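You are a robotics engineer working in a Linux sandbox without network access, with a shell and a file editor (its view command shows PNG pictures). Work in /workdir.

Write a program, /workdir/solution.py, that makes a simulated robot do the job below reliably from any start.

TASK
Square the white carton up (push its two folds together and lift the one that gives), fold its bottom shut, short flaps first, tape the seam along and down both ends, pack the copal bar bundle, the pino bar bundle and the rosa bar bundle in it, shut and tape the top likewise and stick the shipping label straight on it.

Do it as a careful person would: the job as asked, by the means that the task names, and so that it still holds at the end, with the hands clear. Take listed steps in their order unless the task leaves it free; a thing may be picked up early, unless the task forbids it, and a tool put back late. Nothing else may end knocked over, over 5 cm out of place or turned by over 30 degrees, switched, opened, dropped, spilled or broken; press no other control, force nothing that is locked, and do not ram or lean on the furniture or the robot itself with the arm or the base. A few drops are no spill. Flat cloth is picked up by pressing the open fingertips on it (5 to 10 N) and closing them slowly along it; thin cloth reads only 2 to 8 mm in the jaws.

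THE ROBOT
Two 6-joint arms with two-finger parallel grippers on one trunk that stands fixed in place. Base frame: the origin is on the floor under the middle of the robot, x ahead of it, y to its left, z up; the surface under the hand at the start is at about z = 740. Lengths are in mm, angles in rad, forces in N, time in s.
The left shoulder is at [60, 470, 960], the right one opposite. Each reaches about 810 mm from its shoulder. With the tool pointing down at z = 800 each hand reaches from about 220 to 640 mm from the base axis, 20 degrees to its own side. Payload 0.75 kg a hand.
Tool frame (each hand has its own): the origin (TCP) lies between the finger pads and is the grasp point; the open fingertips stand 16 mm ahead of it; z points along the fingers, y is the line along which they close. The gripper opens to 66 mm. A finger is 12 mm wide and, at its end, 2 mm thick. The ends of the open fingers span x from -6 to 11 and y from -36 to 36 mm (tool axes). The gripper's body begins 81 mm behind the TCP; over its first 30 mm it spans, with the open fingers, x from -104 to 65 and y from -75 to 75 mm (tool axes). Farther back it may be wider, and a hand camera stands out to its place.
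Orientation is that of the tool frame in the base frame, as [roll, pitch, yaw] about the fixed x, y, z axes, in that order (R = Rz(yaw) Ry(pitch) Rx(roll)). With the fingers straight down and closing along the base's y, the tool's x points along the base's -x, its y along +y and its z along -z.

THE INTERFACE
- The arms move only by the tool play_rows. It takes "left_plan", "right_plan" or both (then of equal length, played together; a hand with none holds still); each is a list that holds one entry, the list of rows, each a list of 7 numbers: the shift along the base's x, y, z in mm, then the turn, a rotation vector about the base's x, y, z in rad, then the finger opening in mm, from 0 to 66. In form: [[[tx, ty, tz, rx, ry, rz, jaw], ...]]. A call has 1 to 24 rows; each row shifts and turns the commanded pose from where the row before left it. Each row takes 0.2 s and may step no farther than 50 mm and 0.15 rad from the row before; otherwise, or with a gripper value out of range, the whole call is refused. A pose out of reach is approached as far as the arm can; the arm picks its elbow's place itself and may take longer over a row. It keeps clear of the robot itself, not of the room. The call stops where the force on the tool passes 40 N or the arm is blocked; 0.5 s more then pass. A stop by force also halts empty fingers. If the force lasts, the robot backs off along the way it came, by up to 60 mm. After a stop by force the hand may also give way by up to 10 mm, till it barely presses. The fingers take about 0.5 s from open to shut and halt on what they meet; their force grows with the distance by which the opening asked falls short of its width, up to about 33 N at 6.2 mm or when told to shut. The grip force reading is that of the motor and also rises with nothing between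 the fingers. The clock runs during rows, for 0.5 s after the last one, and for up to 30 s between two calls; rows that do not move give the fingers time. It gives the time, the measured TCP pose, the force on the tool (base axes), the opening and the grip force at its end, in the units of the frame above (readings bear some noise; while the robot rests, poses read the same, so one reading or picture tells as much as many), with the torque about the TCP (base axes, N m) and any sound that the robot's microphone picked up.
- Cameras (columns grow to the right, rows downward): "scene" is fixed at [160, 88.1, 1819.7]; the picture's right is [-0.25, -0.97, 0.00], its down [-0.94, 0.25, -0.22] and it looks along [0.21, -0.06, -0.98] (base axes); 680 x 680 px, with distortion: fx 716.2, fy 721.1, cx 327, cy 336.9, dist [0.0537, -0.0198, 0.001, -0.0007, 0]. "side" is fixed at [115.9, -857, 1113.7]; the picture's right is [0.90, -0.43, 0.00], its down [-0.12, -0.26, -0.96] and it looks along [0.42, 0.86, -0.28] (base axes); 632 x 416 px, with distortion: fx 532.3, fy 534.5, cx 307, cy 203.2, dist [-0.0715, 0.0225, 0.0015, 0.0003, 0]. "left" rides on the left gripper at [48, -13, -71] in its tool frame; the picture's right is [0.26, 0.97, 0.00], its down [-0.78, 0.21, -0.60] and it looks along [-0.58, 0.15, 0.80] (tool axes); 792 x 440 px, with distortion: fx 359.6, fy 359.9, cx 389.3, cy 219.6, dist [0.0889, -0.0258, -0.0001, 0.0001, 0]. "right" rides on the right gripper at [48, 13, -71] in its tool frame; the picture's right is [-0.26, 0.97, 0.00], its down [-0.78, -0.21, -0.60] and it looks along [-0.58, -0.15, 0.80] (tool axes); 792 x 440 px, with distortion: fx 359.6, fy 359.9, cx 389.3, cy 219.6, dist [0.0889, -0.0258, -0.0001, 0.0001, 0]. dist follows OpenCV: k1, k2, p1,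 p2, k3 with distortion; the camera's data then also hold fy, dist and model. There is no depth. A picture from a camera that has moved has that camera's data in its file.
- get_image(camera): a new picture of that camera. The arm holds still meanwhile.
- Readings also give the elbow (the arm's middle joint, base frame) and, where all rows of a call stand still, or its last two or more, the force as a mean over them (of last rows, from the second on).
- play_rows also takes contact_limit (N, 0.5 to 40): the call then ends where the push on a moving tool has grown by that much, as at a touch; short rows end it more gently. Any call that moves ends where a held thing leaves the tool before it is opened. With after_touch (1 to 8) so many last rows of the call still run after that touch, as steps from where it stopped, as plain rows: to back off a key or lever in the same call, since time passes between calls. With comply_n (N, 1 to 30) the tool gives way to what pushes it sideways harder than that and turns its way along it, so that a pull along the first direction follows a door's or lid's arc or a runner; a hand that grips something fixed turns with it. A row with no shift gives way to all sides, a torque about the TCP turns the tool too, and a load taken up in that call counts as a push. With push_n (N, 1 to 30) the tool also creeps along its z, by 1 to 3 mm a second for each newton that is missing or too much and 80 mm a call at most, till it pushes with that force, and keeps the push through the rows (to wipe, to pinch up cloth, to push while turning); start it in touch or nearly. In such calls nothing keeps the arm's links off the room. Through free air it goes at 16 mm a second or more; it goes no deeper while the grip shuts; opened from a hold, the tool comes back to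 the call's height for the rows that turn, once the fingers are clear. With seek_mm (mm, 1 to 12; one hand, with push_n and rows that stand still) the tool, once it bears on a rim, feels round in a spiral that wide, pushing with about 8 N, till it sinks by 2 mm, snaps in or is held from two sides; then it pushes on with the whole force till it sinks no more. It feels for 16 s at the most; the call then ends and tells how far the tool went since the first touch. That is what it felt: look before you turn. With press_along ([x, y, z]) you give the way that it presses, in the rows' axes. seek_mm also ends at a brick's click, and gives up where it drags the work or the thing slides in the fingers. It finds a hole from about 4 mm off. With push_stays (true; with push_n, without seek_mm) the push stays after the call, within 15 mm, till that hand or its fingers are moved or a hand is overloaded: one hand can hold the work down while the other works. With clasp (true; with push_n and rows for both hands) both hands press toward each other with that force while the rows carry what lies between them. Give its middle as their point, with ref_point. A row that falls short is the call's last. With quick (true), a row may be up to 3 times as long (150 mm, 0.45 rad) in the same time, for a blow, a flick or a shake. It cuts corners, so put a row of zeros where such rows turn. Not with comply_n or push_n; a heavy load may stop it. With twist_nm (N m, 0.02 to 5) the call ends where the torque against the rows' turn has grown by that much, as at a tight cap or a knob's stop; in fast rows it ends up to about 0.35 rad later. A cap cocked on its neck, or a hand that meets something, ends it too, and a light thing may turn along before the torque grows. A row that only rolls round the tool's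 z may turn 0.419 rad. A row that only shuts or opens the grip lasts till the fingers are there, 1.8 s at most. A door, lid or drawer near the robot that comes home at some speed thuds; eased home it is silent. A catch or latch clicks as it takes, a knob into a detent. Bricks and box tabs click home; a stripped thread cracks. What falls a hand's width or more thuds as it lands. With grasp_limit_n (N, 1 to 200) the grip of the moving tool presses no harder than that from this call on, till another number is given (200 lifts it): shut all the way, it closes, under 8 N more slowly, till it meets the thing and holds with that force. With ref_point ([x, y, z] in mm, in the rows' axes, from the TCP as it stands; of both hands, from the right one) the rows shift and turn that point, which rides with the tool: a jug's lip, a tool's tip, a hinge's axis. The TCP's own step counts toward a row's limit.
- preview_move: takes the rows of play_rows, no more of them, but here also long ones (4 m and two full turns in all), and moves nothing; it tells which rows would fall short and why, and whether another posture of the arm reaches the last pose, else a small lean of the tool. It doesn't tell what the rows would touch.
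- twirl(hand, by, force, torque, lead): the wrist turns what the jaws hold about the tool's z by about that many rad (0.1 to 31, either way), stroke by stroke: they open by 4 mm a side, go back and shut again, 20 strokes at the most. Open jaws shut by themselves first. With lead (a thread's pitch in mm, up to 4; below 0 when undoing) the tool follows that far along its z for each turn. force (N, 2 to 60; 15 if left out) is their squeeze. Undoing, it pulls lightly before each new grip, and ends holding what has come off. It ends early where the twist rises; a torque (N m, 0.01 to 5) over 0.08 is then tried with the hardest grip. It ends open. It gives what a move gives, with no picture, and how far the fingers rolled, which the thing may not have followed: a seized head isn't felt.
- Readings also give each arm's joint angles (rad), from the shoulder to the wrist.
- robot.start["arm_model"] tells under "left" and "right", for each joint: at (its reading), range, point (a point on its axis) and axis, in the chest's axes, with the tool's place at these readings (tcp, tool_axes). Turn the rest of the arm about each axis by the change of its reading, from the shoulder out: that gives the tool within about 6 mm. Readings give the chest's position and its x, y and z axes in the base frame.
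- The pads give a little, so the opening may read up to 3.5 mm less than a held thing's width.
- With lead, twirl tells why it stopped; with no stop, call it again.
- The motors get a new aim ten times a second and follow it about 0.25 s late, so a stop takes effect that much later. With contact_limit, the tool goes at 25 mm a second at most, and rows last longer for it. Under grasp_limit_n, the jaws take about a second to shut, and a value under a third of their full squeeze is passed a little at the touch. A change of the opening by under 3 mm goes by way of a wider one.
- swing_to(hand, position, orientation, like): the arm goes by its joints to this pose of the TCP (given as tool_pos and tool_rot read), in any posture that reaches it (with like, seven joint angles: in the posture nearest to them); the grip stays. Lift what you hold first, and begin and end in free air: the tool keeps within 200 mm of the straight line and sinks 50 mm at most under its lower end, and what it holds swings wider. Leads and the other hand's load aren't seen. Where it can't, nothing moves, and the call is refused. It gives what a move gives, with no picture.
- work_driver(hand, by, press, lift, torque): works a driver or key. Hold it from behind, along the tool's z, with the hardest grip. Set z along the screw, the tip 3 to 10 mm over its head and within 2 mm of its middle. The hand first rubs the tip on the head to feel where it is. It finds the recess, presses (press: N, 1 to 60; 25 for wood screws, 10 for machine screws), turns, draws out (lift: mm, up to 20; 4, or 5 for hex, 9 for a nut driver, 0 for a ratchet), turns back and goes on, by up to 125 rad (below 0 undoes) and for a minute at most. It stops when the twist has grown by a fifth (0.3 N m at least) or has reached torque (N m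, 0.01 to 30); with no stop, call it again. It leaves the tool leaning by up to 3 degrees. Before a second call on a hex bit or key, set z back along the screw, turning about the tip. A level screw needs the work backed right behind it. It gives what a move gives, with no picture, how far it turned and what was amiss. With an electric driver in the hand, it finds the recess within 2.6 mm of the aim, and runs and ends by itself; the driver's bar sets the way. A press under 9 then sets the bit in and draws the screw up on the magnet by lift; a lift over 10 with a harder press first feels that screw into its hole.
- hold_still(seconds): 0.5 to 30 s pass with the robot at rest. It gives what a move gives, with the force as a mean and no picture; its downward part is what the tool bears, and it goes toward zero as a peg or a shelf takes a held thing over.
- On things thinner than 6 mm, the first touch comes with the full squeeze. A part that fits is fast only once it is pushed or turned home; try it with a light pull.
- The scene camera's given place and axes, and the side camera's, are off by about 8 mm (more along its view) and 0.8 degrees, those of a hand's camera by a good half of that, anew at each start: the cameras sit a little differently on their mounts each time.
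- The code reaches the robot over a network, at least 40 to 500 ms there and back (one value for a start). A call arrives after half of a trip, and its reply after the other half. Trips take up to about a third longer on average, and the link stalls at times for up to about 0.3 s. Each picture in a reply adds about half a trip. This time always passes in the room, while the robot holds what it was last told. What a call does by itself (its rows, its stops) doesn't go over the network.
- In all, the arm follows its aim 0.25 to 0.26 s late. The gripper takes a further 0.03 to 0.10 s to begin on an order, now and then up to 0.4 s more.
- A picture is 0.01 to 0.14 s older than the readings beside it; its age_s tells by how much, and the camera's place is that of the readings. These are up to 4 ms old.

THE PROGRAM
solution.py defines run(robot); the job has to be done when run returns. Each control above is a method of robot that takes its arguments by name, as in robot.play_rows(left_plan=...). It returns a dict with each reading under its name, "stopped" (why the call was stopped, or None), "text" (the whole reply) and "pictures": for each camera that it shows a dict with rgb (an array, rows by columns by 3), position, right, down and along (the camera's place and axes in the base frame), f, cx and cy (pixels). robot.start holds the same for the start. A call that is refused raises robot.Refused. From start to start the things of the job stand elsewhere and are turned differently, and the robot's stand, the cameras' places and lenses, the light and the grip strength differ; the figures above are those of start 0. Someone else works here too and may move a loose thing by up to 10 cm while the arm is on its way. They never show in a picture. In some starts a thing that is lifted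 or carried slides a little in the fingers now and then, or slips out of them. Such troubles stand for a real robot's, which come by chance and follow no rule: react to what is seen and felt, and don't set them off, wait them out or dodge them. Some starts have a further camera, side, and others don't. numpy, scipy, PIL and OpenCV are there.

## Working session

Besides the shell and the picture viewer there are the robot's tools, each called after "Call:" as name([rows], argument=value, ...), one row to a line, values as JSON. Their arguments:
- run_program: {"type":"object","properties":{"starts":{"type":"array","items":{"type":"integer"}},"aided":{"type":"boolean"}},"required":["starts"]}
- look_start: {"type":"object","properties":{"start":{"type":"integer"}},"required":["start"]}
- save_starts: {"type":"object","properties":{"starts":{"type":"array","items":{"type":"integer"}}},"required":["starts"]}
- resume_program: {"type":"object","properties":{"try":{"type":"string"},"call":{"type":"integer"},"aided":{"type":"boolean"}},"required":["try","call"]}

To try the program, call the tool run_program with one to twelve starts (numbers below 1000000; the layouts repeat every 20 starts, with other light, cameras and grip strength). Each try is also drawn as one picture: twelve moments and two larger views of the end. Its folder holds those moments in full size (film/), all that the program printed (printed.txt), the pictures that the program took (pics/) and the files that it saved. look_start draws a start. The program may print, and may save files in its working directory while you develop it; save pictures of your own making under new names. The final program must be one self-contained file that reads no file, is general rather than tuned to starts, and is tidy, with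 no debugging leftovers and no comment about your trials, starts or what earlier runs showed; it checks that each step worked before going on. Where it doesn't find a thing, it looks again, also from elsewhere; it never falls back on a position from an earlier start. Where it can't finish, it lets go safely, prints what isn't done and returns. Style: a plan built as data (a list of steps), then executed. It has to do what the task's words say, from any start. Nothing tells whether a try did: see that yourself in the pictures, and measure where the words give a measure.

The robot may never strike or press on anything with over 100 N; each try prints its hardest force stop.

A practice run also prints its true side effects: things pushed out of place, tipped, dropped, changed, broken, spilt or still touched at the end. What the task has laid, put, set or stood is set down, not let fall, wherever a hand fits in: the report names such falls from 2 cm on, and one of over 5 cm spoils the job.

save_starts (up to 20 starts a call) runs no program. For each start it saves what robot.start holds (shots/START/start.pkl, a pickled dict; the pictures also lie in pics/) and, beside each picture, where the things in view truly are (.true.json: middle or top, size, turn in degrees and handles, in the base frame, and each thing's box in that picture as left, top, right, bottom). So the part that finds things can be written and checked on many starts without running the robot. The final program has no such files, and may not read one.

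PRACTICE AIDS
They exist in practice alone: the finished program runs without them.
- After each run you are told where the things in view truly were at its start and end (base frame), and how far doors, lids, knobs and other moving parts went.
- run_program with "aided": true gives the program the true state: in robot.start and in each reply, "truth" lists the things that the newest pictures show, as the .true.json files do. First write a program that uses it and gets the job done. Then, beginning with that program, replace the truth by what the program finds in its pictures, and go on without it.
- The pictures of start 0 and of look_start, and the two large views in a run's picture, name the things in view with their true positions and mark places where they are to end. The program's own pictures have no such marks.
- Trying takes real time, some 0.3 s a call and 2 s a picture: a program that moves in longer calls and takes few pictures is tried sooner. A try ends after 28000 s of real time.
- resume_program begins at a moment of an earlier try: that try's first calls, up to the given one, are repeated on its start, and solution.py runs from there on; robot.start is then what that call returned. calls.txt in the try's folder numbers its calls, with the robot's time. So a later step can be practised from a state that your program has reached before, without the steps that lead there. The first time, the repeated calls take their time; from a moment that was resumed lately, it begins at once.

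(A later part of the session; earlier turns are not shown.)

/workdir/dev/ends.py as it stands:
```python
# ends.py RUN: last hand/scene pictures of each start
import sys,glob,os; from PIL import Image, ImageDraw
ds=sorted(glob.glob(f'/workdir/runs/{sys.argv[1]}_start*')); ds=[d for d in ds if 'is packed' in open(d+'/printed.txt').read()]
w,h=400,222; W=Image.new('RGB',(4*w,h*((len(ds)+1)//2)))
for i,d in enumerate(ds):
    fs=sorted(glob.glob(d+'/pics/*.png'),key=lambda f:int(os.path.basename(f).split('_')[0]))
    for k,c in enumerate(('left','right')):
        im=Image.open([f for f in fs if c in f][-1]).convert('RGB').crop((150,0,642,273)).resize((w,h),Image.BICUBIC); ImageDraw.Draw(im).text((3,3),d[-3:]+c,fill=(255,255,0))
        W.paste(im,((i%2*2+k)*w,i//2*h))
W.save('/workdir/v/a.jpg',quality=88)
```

Call:
run_program(starts=[149,154,155,156,157,158,159,160,161,162,163,164])

```text
start 149: the program ran to its end; ended at 1116 s after 557 calls; force stops 0; side effects: none; picture: runs/088_start149/film.png
truly, at the start (base frame, mm): white carton middle [371.0, -207.0, 742.0], turned -60.0 degrees; copal bar bundle middle [370.0, -26.0, 753.0], turned -81.0 degrees; white carton inside top [335.0, -229.0, 808.0], turned -60.0 degrees; pino bar bundle middle [296.0, 41.0, 753.0], turned -91.0 degrees; rosa bar bundle middle [332.0, 183.0, 753.0], turned 60.0 degrees; shipping label middle [537.0, 45.0, 815.0], turned -89.0 degrees; white carton back wall middle [437.0, -319.0, 750.0], turned to 178.0 degrees (shut 90.0, open 0.0); white carton back bottom flap middle [367.0, -361.0, 750.0], turned to 0.0 degrees (shut 90.0, open 0.0); white carton right wall middle [457.0, -354.0, 744.0], turned to 2.0 degrees (shut 90.0, open 0.0); white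 carton back top flap middle [507.0, -278.0, 750.0], turned to 0.0 degrees (shut 90.0, open 0.0); white carton right bottom flap middle [391.0, -393.0, 744.0], turned to -0.0 degrees (shut 90.0, open 0.0); white carton front bottom flap middle [301.0, -249.0, 742.0], turned to 0.0 degrees (shut 90.0, open 0.0); white carton left wall middle [351.0, -173.0, 748.0], turned to 2.0 degrees (shut 90.0, open 0.0); white carton left bottom flap middle [284.0, -212.0, 748.0], turned to 0.0 degrees (shut 90.0, open 0.0); white carton front top flap middle [441.0, -166.0, 742.0], turned to 0.0 degrees (shut 90.0, open 0.0); white carton left top flap middle [417.0, -134.0, 748.0], turned to 0.0 degrees (shut 90.0, open 0.0)
truly, at the end (base frame, mm): white carton middle [289.0, -188.0, 790.0], turned 132.0 degrees; pino bar bundle middle [376.0, -113.0, 760.0], turned 42.0 degrees; shipping label middle [315.0, -158.0, 840.0], turned -139.0 degrees; red tape gun middle [385.0, -582.0, 769.0], turned 29.0 degrees; clear sliding lid middle [315.0, 618.0, 749.0], turned -90.0 degrees; canela bar bundle middle [485.0, 613.0, 757.0], turned 0.0 degrees; white carton left top flap middle [386.0, -197.0, 834.0], turned to 89.9 degrees (shut 90.0, open 0.0); white carton left wall middle [409.0, -221.0, 790.0], turned to 88.5 degrees (shut 90.0, open 0.0); white carton front top flap middle [314.0, -166.0, 838.0], turned to 90.2 degrees (shut 90.0, open 0.0); white carton back top flap middle [362.0, -118.0, 838.0], turned to 90.2 degrees (shut 90.0, open 0.0)
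truly, parts that move: white carton back wall turns from 90 (shut) to 0 (open) degrees: 178 at the start, 45 to 178 on the way, 91.5 at the end; white carton back bottom flap turns from 90 (shut) to 0 (open) degrees: 0 at the start, -0.3 to 90.4 on the way, 90 at the end; white carton right wall turns from 90 (shut) to 0 (open) degrees: 2 at the start, 2 to 135 on the way, 88.5 at the end; white carton back top flap turns from 90 (shut) to 0 (open) degrees: 0 at the start, -64.2 to 90.4 on the way, 90.2 at the end; white carton right bottom flap turns from 90 (shut) to 0 (open) degrees: -0 at the start, -1.4 to 153 on the way, 89.7 at the end; white carton front bottom flap turns from 90 (shut) to 0 (open) degrees: 0 at the start, -0.8 to 90.4 on the way, 90 at the end; white carton left wall turns from 90 (shut) to 0 (open) degrees: 2 at the start, 2 to 135 on the way, 88.5 at the end; white carton left bottom flap turns from 90 (shut) to 0 (open) degrees: 0 at the start, -1.3 to 146.5 on the way, 89.6 at the end
Could not pack the pino bundle: the pino bundle has moved.
The carton is packed, taped and labelled.

start 154: the program ran to its end; ended at 1278 s after 531 calls; force stops 0; side effects: none; picture: runs/088_start154/film.png
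truly, at the start (base frame, mm): white carton middle [423.0, -187.0, 742.0], turned -127.0 degrees; copal bar bundle middle [304.0, -9.0, 753.0], turned -86.0 degrees; white carton inside top [389.0, -162.0, 808.0], turned -127.0 degrees; pino bar bundle middle [387.0, 62.0, 753.0], turned -93.0 degrees; rosa bar bundle middle [384.0, 184.0, 753.0], turned 39.0 degrees; shipping label middle [532.0, 54.0, 815.0], turned -94.0 degrees; white carton back bottom flap middle [280.0, -243.0, 750.0], turned to 0.0 degrees (shut 90.0, open 0.0); white carton front bottom flap middle [357.0, -139.0, 742.0], turned to 0.0 degrees (shut 90.0, open 0.0); white carton left bottom flap middle [384.0, -109.0, 748.0], turned to 0.0 degrees (shut 90.0, open 0.0); white carton right bottom flap middle [259.0, -278.0, 744.0], turned to -0.0 degrees (shut 90.0, open 0.0); white carton back wall middle [345.0, -292.0, 750.0], turned to 178.0 degrees (shut 90.0, open 0.0); white carton left wall middle [447.0, -155.0, 748.0], turned to 2.0 degrees (shut 90.0, open 0.0); white carton right wall middle [321.0, -324.0, 744.0], turned to 2.0 degrees (shut 90.0, open 0.0); label feeder middle [570.0, 51.0, 777.0], turned -94.0 degrees; white carton back top flap middle [411.0, -340.0, 750.0], turned to 0.0 degrees (shut 90.0, open 0.0); white carton left top flap middle [509.0, -201.0, 748.0], turned to 0.0 degrees (shut 90.0, open 0.0)
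truly, at the end (base frame, mm): white carton middle [285.0, -212.0, 790.0], turned 133.0 degrees; pino bar bundle middle [366.0, -131.0, 760.0], turned -137.0 degrees; shipping label middle [310.0, -186.0, 840.0], turned -137.0 degrees; red tape gun middle [395.0, -514.0, 769.0], turned 15.0 degrees; clear sliding lid middle [315.0, 618.0, 749.0], turned -90.0 degrees; white carton left top flap middle [383.0, -220.0, 834.0], turned to 89.9 degrees (shut 90.0, open 0.0); canela bar bundle middle [485.0, 613.0, 757.0], turned 0.0 degrees; white carton left wall middle [406.0, -244.0, 790.0], turned to 89.4 degrees (shut 90.0, open 0.0); white carton front top flap middle [309.0, -189.0, 838.0], turned to 90.3 degrees (shut 90.0, open 0.0); white carton back top flap middle [357.0, -142.0, 838.0], turned to 90.2 degrees (shut 90.0, open 0.0); white carton front bottom flap middle [309.0, -189.0, 742.0], turned to 90.0 degrees (shut 90.0, open 0.0)
truly, parts that move: white carton back bottom flap turns from 90 (shut) to 0 (open) degrees: 0 at the start, -0.6 to 90.4 on the way, 90 at the end; white carton front bottom flap turns from 90 (shut) to 0 (open) degrees: 0 at the start, 0 to 90.4 on the way, 90 at the end; white carton left bottom flap turns from 90 (shut) to 0 (open) degrees: 0 at the start, -0.1 to 147 on the way, 89.6 at the end; white carton right bottom flap turns from 90 (shut) to 0 (open) degrees: -0 at the start, -1.4 to 152.1 on the way, 89.7 at the end; white carton back wall turns from 90 (shut) to 0 (open) degrees: 178 at the start, 45 to 178 on the way, 90.6 at the end; white carton left wall turns from 90 (shut) to 0 (open) degrees: 2 at the start, 2 to 135 on the way, 89.4 at the end; white carton right wall turns from 90 (shut) to 0 (open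) degrees: 2 at the start, 2 to 135 on the way, 89.4 at the end; white carton back top flap turns from 90 (shut) to 0 (open) degrees: 0 at the start, -75.6 to 90.4 on the way, 90.2 at the end
The carton is packed, taped and labelled.

start 155: the program ran to its end; ended at 1004 s after 498 calls; force stops 0; side effects: none; picture: runs/088_start155/film.png
truly, at the start (base frame, mm): white carton middle [321.0, -147.0, 742.0], turned -102.0 degrees; copal bar bundle middle [371.0, 21.0, 753.0], turned -90.0 degrees; white carton inside top [280.0, -138.0, 808.0], turned -102.0 degrees; pino bar bundle middle [362.0, 102.0, 753.0], turned -85.0 degrees; rosa bar bundle middle [344.0, 240.0, 753.0], turned 149.0 degrees; shipping label middle [531.0, 178.0, 815.0], turned -116.0 degrees; white carton left wall middle [330.0, -108.0, 748.0], turned to 2.0 degrees (shut 90.0, open 0.0); white carton left top flap middle [405.0, -124.0, 748.0], turned to 0.0 degrees (shut 90.0, open 0.0); white carton left bottom flap middle [254.0, -92.0, 748.0], turned to 0.0 degrees (shut 90.0, open 0.0); white carton front top flap middle [401.0, -164.0, 742.0], turned to 0.0 degrees (shut 90.0, open 0.0); label feeder middle [565.0, 162.0, 777.0], turned -116.0 degrees; white carton front bottom flap middle [242.0, -130.0, 742.0], turned to 0.0 degrees (shut 90.0, open 0.0); white carton back wall middle [295.0, -274.0, 750.0], turned to 178.0 degrees (shut 90.0, open 0.0); white carton back top flap middle [374.0, -291.0, 750.0], turned to 0.0 degrees (shut 90.0, open 0.0); white carton back bottom flap middle [215.0, -258.0, 750.0], turned to 0.0 degrees (shut 90.0, open 0.0); white carton right wall middle [286.0, -314.0, 744.0], turned to 2.0 degrees (shut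 90.0, open 0.0)
truly, at the end (base frame, mm): white carton middle [310.0, -197.0, 790.0], turned 133.0 degrees; pino bar bundle middle [393.0, -117.0, 760.0], turned -137.0 degrees; shipping label middle [338.0, -170.0, 840.0], turned -138.0 degrees; clear sliding lid middle [365.0, 668.0, 749.0], turned -90.0 degrees; red tape gun middle [508.0, -515.0, 769.0], turned 12.0 degrees; white carton left top flap middle [407.0, -205.0, 834.0], turned to 89.9 degrees (shut 90.0, open 0.0); white carton front top flap middle [335.0, -174.0, 838.0], turned to 90.3 degrees (shut 90.0, open 0.0); white carton left wall middle [431.0, -228.0, 790.0], turned to 88.2 degrees (shut 90.0, open 0.0); canela bar bundle middle [535.0, 663.0, 757.0], turned 0.0 degrees; white carton back top flap middle [381.0, -126.0, 838.0], turned to 90.3 degrees (shut 90.0, open 0.0)
truly, parts that move: white carton left wall turns from 90 (shut) to 0 (open) degrees: 2 at the start, 2 to 135 on the way, 88.2 at the end; white carton left top flap turns from 90 (shut) to 0 (open) degrees: 0 at the start, 0 to 147.1 on the way, 89.9 at the end; white carton left bottom flap turns from 90 (shut) to 0 (open) degrees: 0 at the start, -0.3 to 146.9 on the way, 89.7 at the end; white carton front top flap turns from 90 (shut) to 0 (open) degrees: 0 at the start, -75.7 to 90.4 on the way, 90.3 at the end; white carton front bottom flap turns from 90 (shut) to 0 (open) degrees: 0 at the start, 0 to 90.4 on the way, 90 at the end; white carton back wall turns from 90 (shut) to 0 (open) degrees: 178 at the start, 45 to 178 on the way, 91.8 at the end; white carton back top flap turns from 90 (shut) to 0 (open) degrees: 0 at the start, -77 to 90.4 on the way, 90.3 at the end; white carton back bottom flap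 turns from 90 (shut) to 0 (open) degrees: 0 at the start, -0.2 to 90.5 on the way, 90 at the end
The carton is packed, taped and labelled.

start 156: the program ran to its end; ended at 1254 s after 526 calls; force stops 0; side effects: none; picture: runs/088_start156/film.png
truly, at the start (base frame, mm): white carton middle [384.0, -191.0, 742.0], turned -100.0 degrees; copal bar bundle middle [384.0, -14.0, 753.0], turned -85.0 degrees; white carton inside top [343.0, -183.0, 808.0], turned -100.0 degrees; pino bar bundle middle [347.0, 69.0, 753.0], turned -98.0 degrees; rosa bar bundle middle [360.0, 159.0, 753.0], turned -73.0 degrees; shipping label middle [544.0, 97.0, 815.0], turned -106.0 degrees; white carton left bottom flap middle [315.0, -137.0, 748.0], turned to 0.0 degrees (shut 90.0, open 0.0); white carton front bottom flap middle [304.0, -176.0, 742.0], turned to 0.0 degrees (shut 90.0, open 0.0); white carton left wall middle [391.0, -151.0, 748.0], turned to 2.0 degrees (shut 90.0, open 0.0); label feeder middle [581.0, 86.0, 777.0], turned -106.0 degrees; white carton back bottom flap middle [280.0, -304.0, 750.0], turned to 0.0 degrees (shut 90.0, open 0.0); white carton left top flap middle [467.0, -165.0, 748.0], turned to 0.0 degrees (shut 90.0, open 0.0); white carton back wall middle [360.0, -319.0, 750.0], turned to 178.0 degrees (shut 90.0, open 0.0); white carton front top flap middle [464.0, -206.0, 742.0], turned to 0.0 degrees (shut 90.0, open 0.0); white carton right bottom flap middle [277.0, -344.0, 744.0], turned to -0.0 degrees (shut 90.0, open 0.0); white carton right wall middle [353.0, -358.0, 744.0], turned to 2.0 degrees (shut 90.0, open 0.0)
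truly, at the end (base frame, mm): white carton middle [280.0, -212.0, 790.0], turned 132.0 degrees; pino bar bundle middle [363.0, -132.0, 760.0], turned -138.0 degrees; shipping label middle [305.0, -185.0, 840.0], turned -138.0 degrees; red tape gun middle [413.0, -548.0, 769.0], turned 10.0 degrees; clear sliding lid middle [365.0, 618.0, 749.0], turned -90.0 degrees; white carton left top flap middle [376.0, -221.0, 834.0], turned to 89.9 degrees (shut 90.0, open 0.0); white carton left wall middle [399.0, -245.0, 790.0], turned to 87.1 degrees (shut 90.0, open 0.0); white carton front top flap middle [305.0, -190.0, 838.0], turned to 90.3 degrees (shut 90.0, open 0.0); canela bar bundle middle [535.0, 613.0, 757.0], turned 0.0 degrees; white carton back top flap middle [351.0, -141.0, 838.0], turned to 90.2 degrees (shut 90.0, open 0.0); white carton front bottom flap middle [305.0, -190.0, 742.0], turned to 90.0 degrees (shut 90.0, open 0.0)
truly, parts that move: white carton left bottom flap turns from 90 (shut) to 0 (open) degrees: 0 at the start, -2.4 to 147.3 on the way, 89.6 at the end; white carton front bottom flap turns from 90 (shut) to 0 (open) degrees: 0 at the start, -0.8 to 90.4 on the way, 90 at the end; white carton left wall turns from 90 (shut) to 0 (open) degrees: 2 at the start, 2 to 135 on the way, 87.1 at the end; white carton back bottom flap turns from 90 (shut) to 0 (open) degrees: 0 at the start, -0.6 to 90.4 on the way, 90 at the end; white carton left top flap turns from 90 (shut) to 0 (open) degrees: 0 at the start, 0 to 147.2 on the way, 89.9 at the end; white carton back wall turns from 90 (shut) to 0 (open) degrees: 178 at the start, 45 to 178 on the way, 92.9 at the end; white carton front top flap turns from 90 (shut) to 0 (open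) degrees: 0 at the start, -62.6 to 90.4 on the way, 90.3 at the end; white carton right bottom flap turns from 90 (shut) to 0 (open) degrees: -0 at the start, -1.4 to 152.6 on the way, 89.7 at the end
The carton is packed, taped and labelled.

start 157: the program ran to its end; ended at 1279 s after 468 calls; force stops 0; side effects: none; picture: runs/088_start157/film.png
truly, at the start (base frame, mm): white carton middle [350.0, -34.0, 742.0], turned -86.0 degrees; copal bar bundle middle [479.0, 112.0, 753.0], turned -94.0 degrees; white carton inside top [308.0, -37.0, 808.0], turned -86.0 degrees; pino bar bundle middle [376.0, 180.0, 753.0], turned -95.0 degrees; rosa bar bundle middle [376.0, 319.0, 753.0], turned -74.0 degrees; shipping label middle [549.0, 239.0, 815.0], turned -108.0 degrees; white carton left bottom flap middle [270.0, 1.0, 748.0], turned to 0.0 degrees (shut 90.0, open 0.0); white carton front bottom flap middle [269.0, -39.0, 742.0], turned to 0.0 degrees (shut 90.0, open 0.0); white carton left wall middle [348.0, 6.0, 748.0], turned to 2.0 degrees (shut 90.0, open 0.0); label feeder middle [585.0, 228.0, 777.0], turned -108.0 degrees; white carton back bottom flap middle [277.0, -169.0, 750.0], turned to 0.0 degrees (shut 90.0, open 0.0); white carton left top flap middle [425.0, 11.0, 748.0], turned to 0.0 degrees (shut 90.0, open 0.0); white carton back wall middle [359.0, -163.0, 750.0], turned to 178.0 degrees (shut 90.0, open 0.0); white carton front top flap middle [431.0, -28.0, 742.0], turned to 0.0 degrees (shut 90.0, open 0.0); white carton right bottom flap middle [284.0, -208.0, 744.0], turned to -0.0 degrees (shut 90.0, open 0.0); white carton back top flap middle [440.0, -158.0, 750.0], turned to 0.0 degrees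 (shut 90.0, open 0.0)
truly, at the end (base frame, mm): white carton middle [273.0, -89.0, 790.0], turned 105.0 degrees; copal bar bundle middle [479.0, 113.0, 753.0], turned -94.0 degrees; white carton inside top [337.0, -72.0, 748.0], turned 105.0 degrees; pino bar bundle middle [376.0, 187.0, 753.0], turned -96.0 degrees; rosa bar bundle middle [376.0, 319.0, 753.0], turned -74.0 degrees; shipping label middle [549.0, 239.0, 815.0], turned -108.0 degrees; white carton right top flap middle [309.0, 33.0, 868.0], turned to 0.0 degrees (shut 90.0, open 0.0); white carton front top flap middle [272.0, -89.0, 871.0], turned to 0.1 degrees (shut 90.0, open 0.0); white carton left top flap middle [363.0, -169.0, 867.0], turned to 8.9 degrees (shut 90.0, open 0.0); white carton right wall middle [309.0, 33.0, 790.0], turned to 88.3 degrees (shut 90.0, open 0.0); white carton back top flap middle [401.0, -51.0, 872.0], turned to -1.4 degrees (shut 90.0, open 0.0); white carton left wall middle [364.0, -173.0, 790.0], turned to 88.3 degrees (shut 90.0, open 0.0); white carton right bottom flap middle [319.0, 1.0, 746.0], turned to 89.7 degrees (shut 90.0, open 0.0); white carton back wall middle [401.0, -51.0, 790.0], turned to 91.7 degrees (shut 90.0, open 0.0); white carton left bottom flap middle [355.0, -142.0, 746.0], turned to 89.7 degrees (shut 90.0, open 0.0); white carton front bottom flap middle [305.0, -81.0, 742.0], turned to 90.1 degrees (shut 90.0, open 0.0)
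truly, parts that move: white carton left bottom flap turns from 90 (shut) to 0 (open) degrees: 0 at the start, -0.4 to 146.3 on the way, 89.7 at the end; white carton front bottom flap turns from 90 (shut) to 0 (open) degrees: 0 at the start, 0 to 90.4 on the way, 90.1 at the end; white carton left wall turns from 90 (shut) to 0 (open) degrees: 2 at the start, 2 to 135 on the way, 88.3 at the end; white carton back bottom flap turns from 90 (shut) to 0 (open) degrees: 0 at the start, -0.1 to 90.4 on the way, 89.8 at the end; white carton left top flap turns from 90 (shut) to 0 (open) degrees: 0 at the start, 0 to 22.4 on the way, 8.9 at the end; white carton back wall turns from 90 (shut) to 0 (open) degrees: 178 at the start, 45 to 178 on the way, 91.7 at the end; white carton front top flap turns from 90 (shut) to 0 (open) degrees: 0 at the start, -1.1 to 2.6 on the way, 0.1 at the end; white carton right bottom flap turns from 90 (shut) to 0 (open) degrees: -0 at the start, -0.9 to 151.8 on the way, 89.7 at the end
Could not lay the copal bundle aside: there is no room to move a bundle.
Could not place the carton to pack it: the carton does not stay where it is put.
Could not place the carton to pack it: the carton does not stay where it is put.
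Could not place the carton to pack it: the carton does not stay where it is put.
Could not place the carton to pack it: the carton does not stay where it is put.
Could not place the carton to pack it: the carton does not stay where it is put.
Could not place the carton to pack it: the carton does not stay where it is put.
Not done: place the carton to pack it; spread the long top flaps; pack the copal bundle; pack the pino bundle; part the packed bundles; pack the rosa bundle; have the tape gun ready for the top; place the carton to shut its top; fold the short top flaps; fold the long top flaps; take the tape gun for the top; tape the top; lay the tape gun back after the top; check the tape on the top; place the carton to label it; stick the label on.

start 158: the program ran to its end; ended at 999 s after 503 calls; force stops 0; side effects: none; picture: runs/088_start158/film.png
truly, at the start (base frame, mm): white carton middle [342.0, -158.0, 742.0], turned -108.0 degrees; copal bar bundle middle [462.0, 18.0, 753.0], turned -92.0 degrees; white carton inside top [302.0, -145.0, 808.0], turned -108.0 degrees; pino bar bundle middle [336.0, 107.0, 753.0], turned -76.0 degrees; rosa bar bundle middle [352.0, 254.0, 753.0], turned 155.0 degrees; shipping label middle [513.0, 184.0, 815.0], turned -94.0 degrees; white carton left wall middle [354.0, -120.0, 748.0], turned to 2.0 degrees (shut 90.0, open 0.0); white carton left bottom flap middle [280.0, -96.0, 748.0], turned to 0.0 degrees (shut 90.0, open 0.0); white carton front bottom flap middle [264.0, -133.0, 742.0], turned to 0.0 degrees (shut 90.0, open 0.0); white carton left top flap middle [428.0, -144.0, 748.0], turned to 0.0 degrees (shut 90.0, open 0.0); white carton front top flap middle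 [419.0, -183.0, 742.0], turned to 0.0 degrees (shut 90.0, open 0.0); white carton back wall middle [302.0, -282.0, 750.0], turned to 178.0 degrees (shut 90.0, open 0.0); white carton back bottom flap middle [224.0, -257.0, 750.0], turned to 0.0 degrees (shut 90.0, open 0.0); white carton back top flap middle [379.0, -307.0, 750.0], turned to 0.0 degrees (shut 90.0, open 0.0); leaflet middle [670.0, -174.0, 873.0], turned -90.0 degrees; label feeder middle [551.0, 181.0, 777.0], turned -94.0 degrees
truly, at the end (base frame, mm): white carton middle [279.0, -229.0, 790.0], turned 127.0 degrees; pino bar bundle middle [365.0, -152.0, 760.0], turned -143.0 degrees; shipping label middle [305.0, -199.0, 840.0], turned -143.0 degrees; red tape gun middle [416.0, -516.0, 769.0], turned 8.0 degrees; white carton left top flap middle [374.0, -247.0, 834.0], turned to 89.9 degrees (shut 90.0, open 0.0); white carton left wall middle [395.0, -272.0, 790.0], turned to 87.1 degrees (shut 90.0, open 0.0); white carton front top flap middle [306.0, -209.0, 838.0], turned to 90.3 degrees (shut 90.0, open 0.0); white carton back top flap middle [356.0, -164.0, 838.0], turned to 90.2 degrees (shut 90.0, open 0.0); white carton right top flap middle [288.0, -127.0, 833.0], turned to 91.3 degrees (shut 90.0, open 0.0)
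truly, parts that move: white carton left wall turns from 90 (shut) to 0 (open) degrees: 2 at the start, 2 to 135 on the way, 87.1 at the end; white carton left bottom flap turns from 90 (shut) to 0 (open) degrees: 0 at the start, -0.5 to 146.8 on the way, 89.6 at the end; white carton front bottom flap turns from 90 (shut) to 0 (open) degrees: 0 at the start, 0 to 90.4 on the way, 90 at the end; white carton left top flap turns from 90 (shut) to 0 (open) degrees: 0 at the start, 0 to 146.8 on the way, 89.9 at the end; white carton front top flap turns from 90 (shut) to 0 (open) degrees: 0 at the start, -75.2 to 90.4 on the way, 90.3 at the end; white carton back wall turns from 90 (shut) to 0 (open) degrees: 178 at the start, 45 to 178 on the way, 92.9 at the end; white carton back bottom flap turns from 90 (shut) to 0 (open) degrees: 0 at the start, -1.1 to 90.4 on the way, 90 at the end; white carton back top flap turns from 90 (shut) to 0 (open) degrees: 0 at the start, -81.7 to 90.4 on the way, 90.2 at the end
The carton is packed, taped and labelled.

start 159: the program ran to its end; ended at 1865 s after 756 calls; force stops 0; side effects: none; picture: runs/088_start159/film.png
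truly, at the start (base frame, mm): white carton middle [356.0, -160.0, 742.0], turned -124.0 degrees; copal bar bundle middle [288.0, 9.0, 753.0], turned -80.0 degrees; white carton inside top [321.0, -137.0, 808.0], turned -124.0 degrees; pino bar bundle middle [332.0, 84.0, 753.0], turned -93.0 degrees; rosa bar bundle middle [302.0, 226.0, 753.0], turned 26.0 degrees; shipping label middle [489.0, 104.0, 815.0], turned -75.0 degrees; label feeder middle [526.0, 113.0, 777.0], turned -75.0 degrees; white carton left wall middle [378.0, -126.0, 748.0], turned to 2.0 degrees (shut 90.0, open 0.0); white carton left top flap middle [443.0, -169.0, 748.0], turned to 0.0 degrees (shut 90.0, open 0.0); white carton front top flap middle [424.0, -205.0, 742.0], turned to 0.0 degrees (shut 90.0, open 0.0); white carton back wall middle [284.0, -268.0, 750.0], turned to 178.0 degrees (shut 90.0, open 0.0); white carton back top flap middle [352.0, -313.0, 750.0], turned to 0.0 degrees (shut 90.0, open 0.0); white carton left bottom flap middle [314.0, -84.0, 748.0], turned to 0.0 degrees (shut 90.0, open 0.0); white carton front bottom flap middle [288.0, -115.0, 742.0], turned to 0.0 degrees (shut 90.0, open 0.0); white carton back bottom flap middle [217.0, -223.0, 750.0], turned to 0.0 degrees (shut 90.0, open 0.0); leaflet middle [635.0, -206.0, 873.0], turned -89.0 degrees
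truly, at the end (base frame, mm): white carton middle [276.0, -215.0, 790.0], turned 129.0 degrees; shipping label middle [299.0, -179.0, 840.0], turned -141.0 degrees; clear sliding lid middle [315.0, 668.0, 749.0], turned -90.0 degrees; white carton left top flap middle [372.0, -229.0, 834.0], turned to 89.7 degrees (shut 90.0, open 0.0); red tape gun middle [508.0, -508.0, 769.0], turned 3.0 degrees; canela bar bundle middle [485.0, 663.0, 757.0], turned 0.0 degrees; white carton left wall middle [393.0, -254.0, 790.0], turned to 87.7 degrees (shut 90.0, open 0.0); white carton front top flap middle [302.0, -194.0, 838.0], turned to 90.0 degrees (shut 90.0, open 0.0); white carton back top flap middle [351.0, -148.0, 838.0], turned to 90.0 degrees (shut 90.0, open 0.0)
truly, parts that move: white carton left wall turns from 90 (shut) to 0 (open) degrees: 2 at the start, 2 to 135 on the way, 87.7 at the end; white carton left top flap turns from 90 (shut) to 0 (open) degrees: 0 at the start, 0 to 146.3 on the way, 89.7 at the end; white carton front top flap turns from 90 (shut) to 0 (open) degrees: 0 at the start, -71.8 to 90.4 on the way, 90 at the end; white carton back wall turns from 90 (shut) to 0 (open) degrees: 178 at the start, 45 to 178 on the way, 92.3 at the end; white carton back top flap turns from 90 (shut) to 0 (open) degrees: 0 at the start, -73.2 to 90.4 on the way, 90 at the end; white carton left bottom flap turns from 90 (shut) to 0 (open) degrees: 0 at the start, -1.6 to 146.1 on the way, 89.6 at the end; white carton front bottom flap turns from 90 (shut) to 0 (open) degrees: 0 at the start, -2 to 90.4 on the way, 90 at the end; white carton back bottom flap turns from 90 (shut) to 0 (open) degrees: 0 at the start, 0 to 90.4 on the way, 90 at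 the end
Could not check the tape on the top: the tape has gaps.
Could not check the tape on the top: the tape has gaps.
Could not check the tape on the top: the tape has gaps.
The carton is packed, taped and labelled.

start 160: the program ran to its end; ended at 1039 s after 465 calls; force stops 0; side effects: none; picture: runs/088_start160/film.png
truly, at the start (base frame, mm): white carton middle [482.0, -105.0, 742.0], turned -108.0 degrees; copal bar bundle middle [363.0, 85.0, 753.0], turned -87.0 degrees; white carton inside top [442.0, -92.0, 808.0], turned -108.0 degrees; pino bar bundle middle [363.0, 147.0, 753.0], turned -90.0 degrees; rosa bar bundle middle [348.0, 311.0, 753.0], turned 173.0 degrees; shipping label middle [501.0, 129.0, 815.0], turned -88.0 degrees; white carton back bottom flap middle [364.0, -203.0, 750.0], turned to 0.0 degrees (shut 90.0, open 0.0); white carton front bottom flap middle [405.0, -79.0, 742.0], turned to 0.0 degrees (shut 90.0, open 0.0); white carton back wall middle [441.0, -228.0, 750.0], turned to 178.0 degrees (shut 90.0, open 0.0); white carton left bottom flap middle [421.0, -42.0, 748.0], turned to 0.0 degrees (shut 90.0, open 0.0); white carton right bottom flap middle [355.0, -242.0, 744.0], turned to -0.0 degrees (shut 90.0, open 0.0); white carton left wall middle [495.0, -67.0, 748.0], turned to 2.0 degrees (shut 90.0, open 0.0); white carton right wall middle [429.0, -267.0, 744.0], turned to 2.0 degrees (shut 90.0, open 0.0); white carton back top flap middle [519.0, -254.0, 750.0], turned to 0.0 degrees (shut 90.0, open 0.0); white carton front top flap middle [559.0, -130.0, 742.0], turned to 0.0 degrees (shut 90.0, open 0.0); white carton left top flap middle [568.0, -91.0, 748.0], turned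 to 0.0 degrees (shut 90.0, open 0.0)
truly, at the end (base frame, mm): white carton middle [298.0, -194.0, 790.0], turned 133.0 degrees; pino bar bundle middle [379.0, -112.0, 760.0], turned -137.0 degrees; shipping label middle [325.0, -167.0, 840.0], turned -137.0 degrees; red tape gun middle [420.0, -432.0, 769.0], turned 16.0 degrees; clear sliding lid middle [365.0, 718.0, 749.0], turned -90.0 degrees; white carton left top flap middle [397.0, -202.0, 834.0], turned to 89.9 degrees (shut 90.0, open 0.0); white carton front top flap middle [323.0, -171.0, 838.0], turned to 90.2 degrees (shut 90.0, open 0.0); white carton left wall middle [420.0, -226.0, 790.0], turned to 89.7 degrees (shut 90.0, open 0.0); canela bar bundle middle [535.0, 713.0, 757.0], turned 0.0 degrees; white carton back top flap middle [372.0, -125.0, 838.0], turned to 90.2 degrees (shut 90.0, open 0.0)
truly, parts that move: white carton back bottom flap turns from 90 (shut) to 0 (open) degrees: 0 at the start, -0.3 to 90.4 on the way, 90 at the end; white carton front bottom flap turns from 90 (shut) to 0 (open) degrees: 0 at the start, 0 to 90.4 on the way, 90 at the end; white carton back wall turns from 90 (shut) to 0 (open) degrees: 178 at the start, 45 to 178 on the way, 90.3 at the end; white carton left bottom flap turns from 90 (shut) to 0 (open) degrees: 0 at the start, -0.2 to 146.8 on the way, 89.6 at the end; white carton right bottom flap turns from 90 (shut) to 0 (open) degrees: -0 at the start, -1.2 to 152.1 on the way, 89.7 at the end; white carton left wall turns from 90 (shut) to 0 (open) degrees: 2 at the start, 2 to 135 on the way, 89.7 at the end; white carton right wall turns from 90 (shut) to 0 (open) degrees: 2 at the start, 2 to 135 on the way, 89.7 at the end; white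 carton back top flap turns from 90 (shut) to 0 (open) degrees: 0 at the start, -75.2 to 90.4 on the way, 90.2 at the end
The carton is packed, taped and labelled.

start 161: the program ran to its end; ended at 1047 s after 540 calls; force stops 0; side effects: none; picture: runs/088_start161/film.png
truly, at the start (base frame, mm): white carton middle [391.0, -101.0, 742.0], turned -114.0 degrees; copal bar bundle middle [405.0, 73.0, 753.0], turned -89.0 degrees; white carton inside top [352.0, -84.0, 808.0], turned -114.0 degrees; pino bar bundle middle [351.0, 158.0, 753.0], turned -96.0 degrees; rosa bar bundle middle [362.0, 300.0, 753.0], turned 138.0 degrees; shipping label middle [544.0, 186.0, 815.0], turned -104.0 degrees; white carton left bottom flap middle [336.0, -33.0, 748.0], turned to 0.0 degrees (shut 90.0, open 0.0); white carton front bottom flap middle [316.0, -68.0, 742.0], turned to 0.0 degrees (shut 90.0, open 0.0); white carton left wall middle [407.0, -64.0, 748.0], turned to 2.0 degrees (shut 90.0, open 0.0); white carton back bottom flap middle [264.0, -186.0, 750.0], turned to 0.0 degrees (shut 90.0, open 0.0); label feeder middle [581.0, 176.0, 777.0], turned -104.0 degrees; white carton back wall middle [338.0, -219.0, 750.0], turned to 178.0 degrees (shut 90.0, open 0.0); white carton right bottom flap middle [251.0, -225.0, 744.0], turned to -0.0 degrees (shut 90.0, open 0.0); white carton left top flap middle [478.0, -95.0, 748.0], turned to 0.0 degrees (shut 90.0, open 0.0); white carton front top flap middle [465.0, -134.0, 742.0], turned to 0.0 degrees (shut 90.0, open 0.0); white carton back top flap middle [412.0, -252.0, 750.0], turned to 0.0 degrees (shut 90.0, open 0.0)
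truly, at the end (base frame, mm): white carton middle [278.0, -232.0, 790.0], turned 128.0 degrees; pino bar bundle middle [366.0, -159.0, 760.0], turned -142.0 degrees; shipping label middle [303.0, -207.0, 840.0], turned -144.0 degrees; red tape gun middle [430.0, -472.0, 769.0], turned -13.0 degrees; white carton left top flap middle [374.0, -248.0, 834.0], turned to 89.9 degrees (shut 90.0, open 0.0); white carton left wall middle [396.0, -273.0, 790.0], turned to 88.2 degrees (shut 90.0, open 0.0); white carton front top flap middle [304.0, -212.0, 838.0], turned to 90.3 degrees (shut 90.0, open 0.0); white carton back top flap middle [354.0, -167.0, 838.0], turned to 90.2 degrees (shut 90.0, open 0.0); white carton right top flap middle [284.0, -131.0, 833.0], turned to 91.7 degrees (shut 90.0, open 0.0); white carton back wall middle [380.0, -146.0, 790.0], turned to 91.8 degrees (shut 90.0, open 0.0)
truly, parts that move: white carton left bottom flap turns from 90 (shut) to 0 (open) degrees: 0 at the start, -0.7 to 146.1 on the way, 89.6 at the end; white carton front bottom flap turns from 90 (shut) to 0 (open) degrees: 0 at the start, -1.4 to 90.4 on the way, 90 at the end; white carton left wall turns from 90 (shut) to 0 (open) degrees: 2 at the start, 2 to 135 on the way, 88.2 at the end; white carton back bottom flap turns from 90 (shut) to 0 (open) degrees: 0 at the start, -0.5 to 90.4 on the way, 90 at the end; white carton back wall turns from 90 (shut) to 0 (open) degrees: 178 at the start, 45 to 178 on the way, 91.8 at the end; white carton right bottom flap turns from 90 (shut) to 0 (open) degrees: -0 at the start, -1.4 to 152.5 on the way, 89.7 at the end; white carton left top flap turns from 90 (shut) to 0 (open) degrees: 0 at the start, 0 to 146.9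 on the way, 89.9 at the end; white carton front top flap turns from 90 (shut) to 0 (open) degrees: 0 at the start, -75.7 to 90.4 on the way, 90.3 at the end
Could not square the carton: a move was cut short (stopped in row 7 (left hand): the arm was blocked; the commanded pose is now the measured one).
Could not square the carton: the carton is not square.
The carton is packed, taped and labelled.

start 162: the program ran to its end; ended at 1087 s after 463 calls; force stops 0; side effects: none; picture: runs/088_start162/film.png
truly, at the start (base frame, mm): white carton middle [399.0, -104.0, 742.0], turned -87.0 degrees; copal bar bundle middle [290.0, 90.0, 753.0], turned -89.0 degrees; white carton inside top [356.0, -106.0, 808.0], turned -87.0 degrees; pino bar bundle middle [289.0, 142.0, 753.0], turned -90.0 degrees; rosa bar bundle middle [345.0, 266.0, 753.0], turned 101.0 degrees; shipping label middle [472.0, 111.0, 815.0], turned -87.0 degrees; white carton left bottom flap middle [319.0, -68.0, 748.0], turned to 0.0 degrees (shut 90.0, open 0.0); white carton front bottom flap middle [317.0, -108.0, 742.0], turned to 0.0 degrees (shut 90.0, open 0.0); white carton left wall middle [397.0, -64.0, 748.0], turned to 2.0 degrees (shut 90.0, open 0.0); white carton back bottom flap middle [323.0, -238.0, 750.0], turned to 0.0 degrees (shut 90.0, open 0.0); white carton back wall middle [404.0, -234.0, 750.0], turned to 178.0 degrees (shut 90.0, open 0.0); white carton left top flap middle [474.0, -61.0, 748.0], turned to 0.0 degrees (shut 90.0, open 0.0); white carton front top flap middle [480.0, -101.0, 742.0], turned to 0.0 degrees (shut 90.0, open 0.0); white carton right bottom flap middle [329.0, -278.0, 744.0], turned to -0.0 degrees (shut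 90.0, open 0.0); white carton right wall middle [406.0, -274.0, 744.0], turned to 2.0 degrees (shut 90.0, open 0.0); white carton back top flap middle [486.0, -230.0, 750.0], turned to 0.0 degrees (shut 90.0, open 0.0)
truly, at the end (base frame, mm): white carton middle [309.0, -225.0, 790.0], turned 131.0 degrees; pino bar bundle middle [391.0, -145.0, 760.0], turned -139.0 degrees; shipping label middle [336.0, -199.0, 840.0], turned -139.0 degrees; red tape gun middle [463.0, -479.0, 769.0], turned -13.0 degrees; white carton left top flap middle [405.0, -236.0, 834.0], turned to 89.9 degrees (shut 90.0, open 0.0); white carton front top flap middle [334.0, -203.0, 838.0], turned to 90.3 degrees (shut 90.0, open 0.0); white carton left wall middle [427.0, -260.0, 790.0], turned to 87.2 degrees (shut 90.0, open 0.0); clear sliding lid middle [315.0, 718.0, 749.0], turned -90.0 degrees; canela bar bundle middle [485.0, 713.0, 757.0], turned 0.0 degrees; white carton back top flap middle [381.0, -155.0, 838.0], turned to 90.2 degrees (shut 90.0, open 0.0); white carton front bottom flap middle [334.0, -203.0, 742.0], turned to 90.0 degrees (shut 90.0, open 0.0); white carton right top flap middle [310.0, -122.0, 833.0], turned to 91.3 degrees (shut 90.0, open 0.0)
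truly, parts that move: white carton left bottom flap turns from 90 (shut) to 0 (open) degrees: 0 at the start, 0 to 146.8 on the way, 89.7 at the end; white carton front bottom flap turns from 90 (shut) to 0 (open) degrees: 0 at the start, 0 to 90.4 on the way, 90 at the end; white carton left wall turns from 90 (shut) to 0 (open) degrees: 2 at the start, 2 to 135 on the way, 87.2 at the end; white carton back bottom flap turns from 90 (shut) to 0 (open) degrees: 0 at the start, -0.2 to 90.4 on the way, 90 at the end; white carton back wall turns from 90 (shut) to 0 (open) degrees: 178 at the start, 45 to 178 on the way, 92.8 at the end; white carton left top flap turns from 90 (shut) to 0 (open) degrees: 0 at the start, 0 to 147.1 on the way, 89.9 at the end; white carton front top flap turns from 90 (shut) to 0 (open) degrees: 0 at the start, -63.1 to 90.4 on the way, 90.3 at the end; white carton right bottom flap turns from 90 (shut) to 0 (open) degrees: -0 at the start, -1.3 to 152.8 on the way, 89.7 at the end
The carton is packed, taped and labelled.

start 163: the program ran to its end; ended at 1001 s after 502 calls; force stops 0; side effects: none; picture: runs/088_start163/film.png
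truly, at the start (base frame, mm): copal bar bundle middle [278.0, 37.0, 753.0], turned -90.0 degrees; white carton inside top [219.0, -126.0, 808.0], turned -86.0 degrees; pino bar bundle middle [299.0, 100.0, 753.0], turned -88.0 degrees; rosa bar bundle middle [351.0, 265.0, 753.0], turned -164.0 degrees; shipping label middle [474.0, 120.0, 815.0], turned -52.0 degrees; label feeder middle [504.0, 143.0, 777.0], turned -52.0 degrees; white carton left top flap middle [336.0, -77.0, 748.0], turned to 0.0 degrees (shut 90.0, open 0.0); white carton front top flap middle [342.0, -117.0, 742.0], turned to 0.0 degrees (shut 90.0, open 0.0); white carton left wall middle [258.0, -83.0, 748.0], turned to 2.0 degrees (shut 90.0, open 0.0); white carton back top flap middle [351.0, -247.0, 750.0], turned to 0.0 degrees (shut 90.0, open 0.0); white carton back wall middle [270.0, -252.0, 750.0], turned to 178.0 degrees (shut 90.0, open 0.0); white carton left bottom flap middle [181.0, -88.0, 748.0], turned to 0.0 degrees (shut 90.0, open 0.0); white carton front bottom flap middle [180.0, -128.0, 742.0], turned to 0.0 degrees (shut 90.0, open 0.0); white carton right top flap middle [350.0, -287.0, 744.0], turned to -0.0 degrees (shut 90.0, open 0.0); white carton right wall middle [273.0, -293.0, 744.0], turned to 2.0 degrees (shut 90.0, open 0.0); white carton back bottom flap middle [189.0, -258.0, 750.0], turned to 0.0 degrees (shut 90.0, open 0.0)
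truly, at the end (base frame, mm): white carton middle [284.0, -229.0, 790.0], turned 127.0 degrees; shipping label middle [314.0, -203.0, 840.0], turned -143.0 degrees; red tape gun middle [413.0, -543.0, 769.0], turned 10.0 degrees; white carton left top flap middle [379.0, -245.0, 834.0], turned to 90.0 degrees (shut 90.0, open 0.0); clear sliding lid middle [315.0, 668.0, 749.0], turned -90.0 degrees; white carton left wall middle [400.0, -271.0, 790.0], turned to 87.4 degrees (shut 90.0, open 0.0); white carton front top flap middle [310.0, -209.0, 838.0], turned to 90.3 degrees (shut 90.0, open 0.0); canela bar bundle middle [485.0, 663.0, 757.0], turned 0.0 degrees; white carton back top flap middle [360.0, -163.0, 838.0], turned to 90.2 degrees (shut 90.0, open 0.0); white carton front bottom flap middle [310.0, -209.0, 742.0], turned to 90.0 degrees (shut 90.0, open 0.0); white carton right top flap middle [291.0, -127.0, 833.0], turned to 91.5 degrees (shut 90.0, open 0.0); white carton back wall middle [386.0, -143.0, 790.0], turned to 92.6 degrees (shut 90.0, open 0.0)
truly, parts that move: white carton left top flap turns from 90 (shut) to 0 (open) degrees: 0 at the start, 0 to 146.9 on the way, 90 at the end; white carton front top flap turns from 90 (shut) to 0 (open) degrees: 0 at the start, -61.1 to 90.4 on the way, 90.3 at the end; white carton left wall turns from 90 (shut) to 0 (open) degrees: 2 at the start, 2 to 135 on the way, 87.4 at the end; white carton back top flap turns from 90 (shut) to 0 (open) degrees: 0 at the start, -62.1 to 90.4 on the way, 90.2 at the end; white carton back wall turns from 90 (shut) to 0 (open) degrees: 178 at the start, 45 to 178 on the way, 92.6 at the end; white carton left bottom flap turns from 90 (shut) to 0 (open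) degrees: 0 at the start, -1.1 to 146.7 on the way, 89.6 at the end; white carton front bottom flap turns from 90 (shut) to 0 (open) degrees: 0 at the start, -1.3 to 90.4 on the way, 90 at the end; white carton right top flap turns from 90 (shut) to 0 (open) degrees: -0 at the start, -0 to 152.1 on the way, 91.5 at the end
The carton is packed, taped and labelled.

start 164: the program ran to its end; ended at 929 s after 483 calls; force stops 0; side effects: none; picture: runs/088_start164/film.png
truly, at the start (base frame, mm): white carton middle [377.0, -93.0, 742.0], turned -88.0 degrees; copal bar bundle middle [352.0, 61.0, 753.0], turned -81.0 degrees; white carton inside top [335.0, -95.0, 808.0], turned -88.0 degrees; pino bar bundle middle [299.0, 151.0, 753.0], turned -110.0 degrees; rosa bar bundle middle [296.0, 290.0, 753.0], turned 119.0 degrees; shipping label middle [471.0, 183.0, 815.0], turned -72.0 degrees; label feeder middle [507.0, 195.0, 777.0], turned -72.0 degrees; white carton left wall middle [376.0, -53.0, 748.0], turned to 2.0 degrees (shut 90.0, open 0.0); white carton left bottom flap middle [298.0, -56.0, 748.0], turned to 0.0 degrees (shut 90.0, open 0.0); white carton front bottom flap middle [296.0, -96.0, 742.0], turned to 0.0 degrees (shut 90.0, open 0.0); white carton left top flap middle [453.0, -50.0, 748.0], turned to 0.0 degrees (shut 90.0, open 0.0); white carton front top flap middle [459.0, -90.0, 742.0], turned to 0.0 degrees (shut 90.0, open 0.0); white carton back wall middle [383.0, -223.0, 750.0], turned to 178.0 degrees (shut 90.0, open 0.0); white carton back bottom flap middle [302.0, -226.0, 750.0], turned to 0.0 degrees (shut 90.0, open 0.0); white carton back top flap middle [464.0, -219.0, 750.0], turned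 to 0.0 degrees (shut 90.0, open 0.0); leaflet middle [627.0, -122.0, 873.0], turned -86.0 degrees
truly, at the end (base frame, mm): white carton middle [272.0, -225.0, 790.0], turned 127.0 degrees; shipping label middle [296.0, -200.0, 840.0], turned -143.0 degrees; red tape gun middle [463.0, -479.0, 769.0], turned -12.0 degrees; white carton left top flap middle [369.0, -243.0, 834.0], turned to 90.0 degrees (shut 90.0, open 0.0); white carton left wall middle [389.0, -270.0, 790.0], turned to 89.0 degrees (shut 90.0, open 0.0); white carton front top flap middle [298.0, -205.0, 838.0], turned to 90.3 degrees (shut 90.0, open 0.0); canela bar bundle middle [485.0, 713.0, 757.0], turned 0.0 degrees; white carton back top flap middle [351.0, -163.0, 838.0], turned to 90.2 degrees (shut 90.0, open 0.0); white carton right top flap middle [281.0, -125.0, 833.0], turned to 91.8 degrees (shut 90.0, open 0.0); white carton back wall middle [377.0, -143.0, 790.0], turned to 91.0 degrees (shut 90.0, open 0.0)
truly, parts that move: white carton left wall turns from 90 (shut) to 0 (open) degrees: 2 at the start, 2 to 135 on the way, 89 at the end; white carton left bottom flap turns from 90 (shut) to 0 (open) degrees: 0 at the start, -1.4 to 147 on the way, 89.6 at the end; white carton front bottom flap turns from 90 (shut) to 0 (open) degrees: 0 at the start, -1.2 to 90.4 on the way, 90 at the end; white carton left top flap turns from 90 (shut) to 0 (open) degrees: 0 at the start, 0 to 146.9 on the way, 90 at the end; white carton front top flap turns from 90 (shut) to 0 (open) degrees: 0 at the start, -79.9 to 90.4 on the way, 90.3 at the end; white carton back wall turns from 90 (shut) to 0 (open) degrees: 178 at the start, 45 to 178 on the way, 91 at the end; white carton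 back bottom flap turns from 90 (shut) to 0 (open) degrees: 0 at the start, -0.7 to 90.4 on the way, 90 at the end; white carton back top flap turns from 90 (shut) to 0 (open) degrees: 0 at the start, -74.3 to 90.4 on the way, 90.2 at the end
The carton is packed, taped and labelled.
```

```bash
cd /workdir; cmp solution.py dev/final_088.py && echo same; python3 dev/ends.py 088; ls v; ls runs/088_start157; tail -30 runs/088_start157/printed.txt
```

```text
same
a.jpg
b.jpg
scenes0.jpg
scenes1.jpg
scenes2.jpg
calls.txt
film
film.png
pics
printed.txt
solution.py
Could not lay the copal bundle aside: there is no room to move a bundle.
Could not place the carton to pack it: the carton does not stay where it is put.
Could not place the carton to pack it: the carton does not stay where it is put.
Could not place the carton to pack it: the carton does not stay where it is put.
Could not place the carton to pack it: the carton does not stay where it is put.
Could not place the carton to pack it: the carton does not stay where it is put.
Could not place the carton to pack it: the carton does not stay where it is put.
Not done: place the carton to pack it; spread the long top flaps; pack the copal bundle; pack the pino bundle; part the packed bundles; pack the rosa bundle; have the tape gun ready for the top; place the carton to shut its top; fold the short top flaps; fold the long top flaps; take the tape gun for the top; tape the top; lay the tape gun back after the top; check the tape on the top; place the carton to label it; stick the label on.
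```

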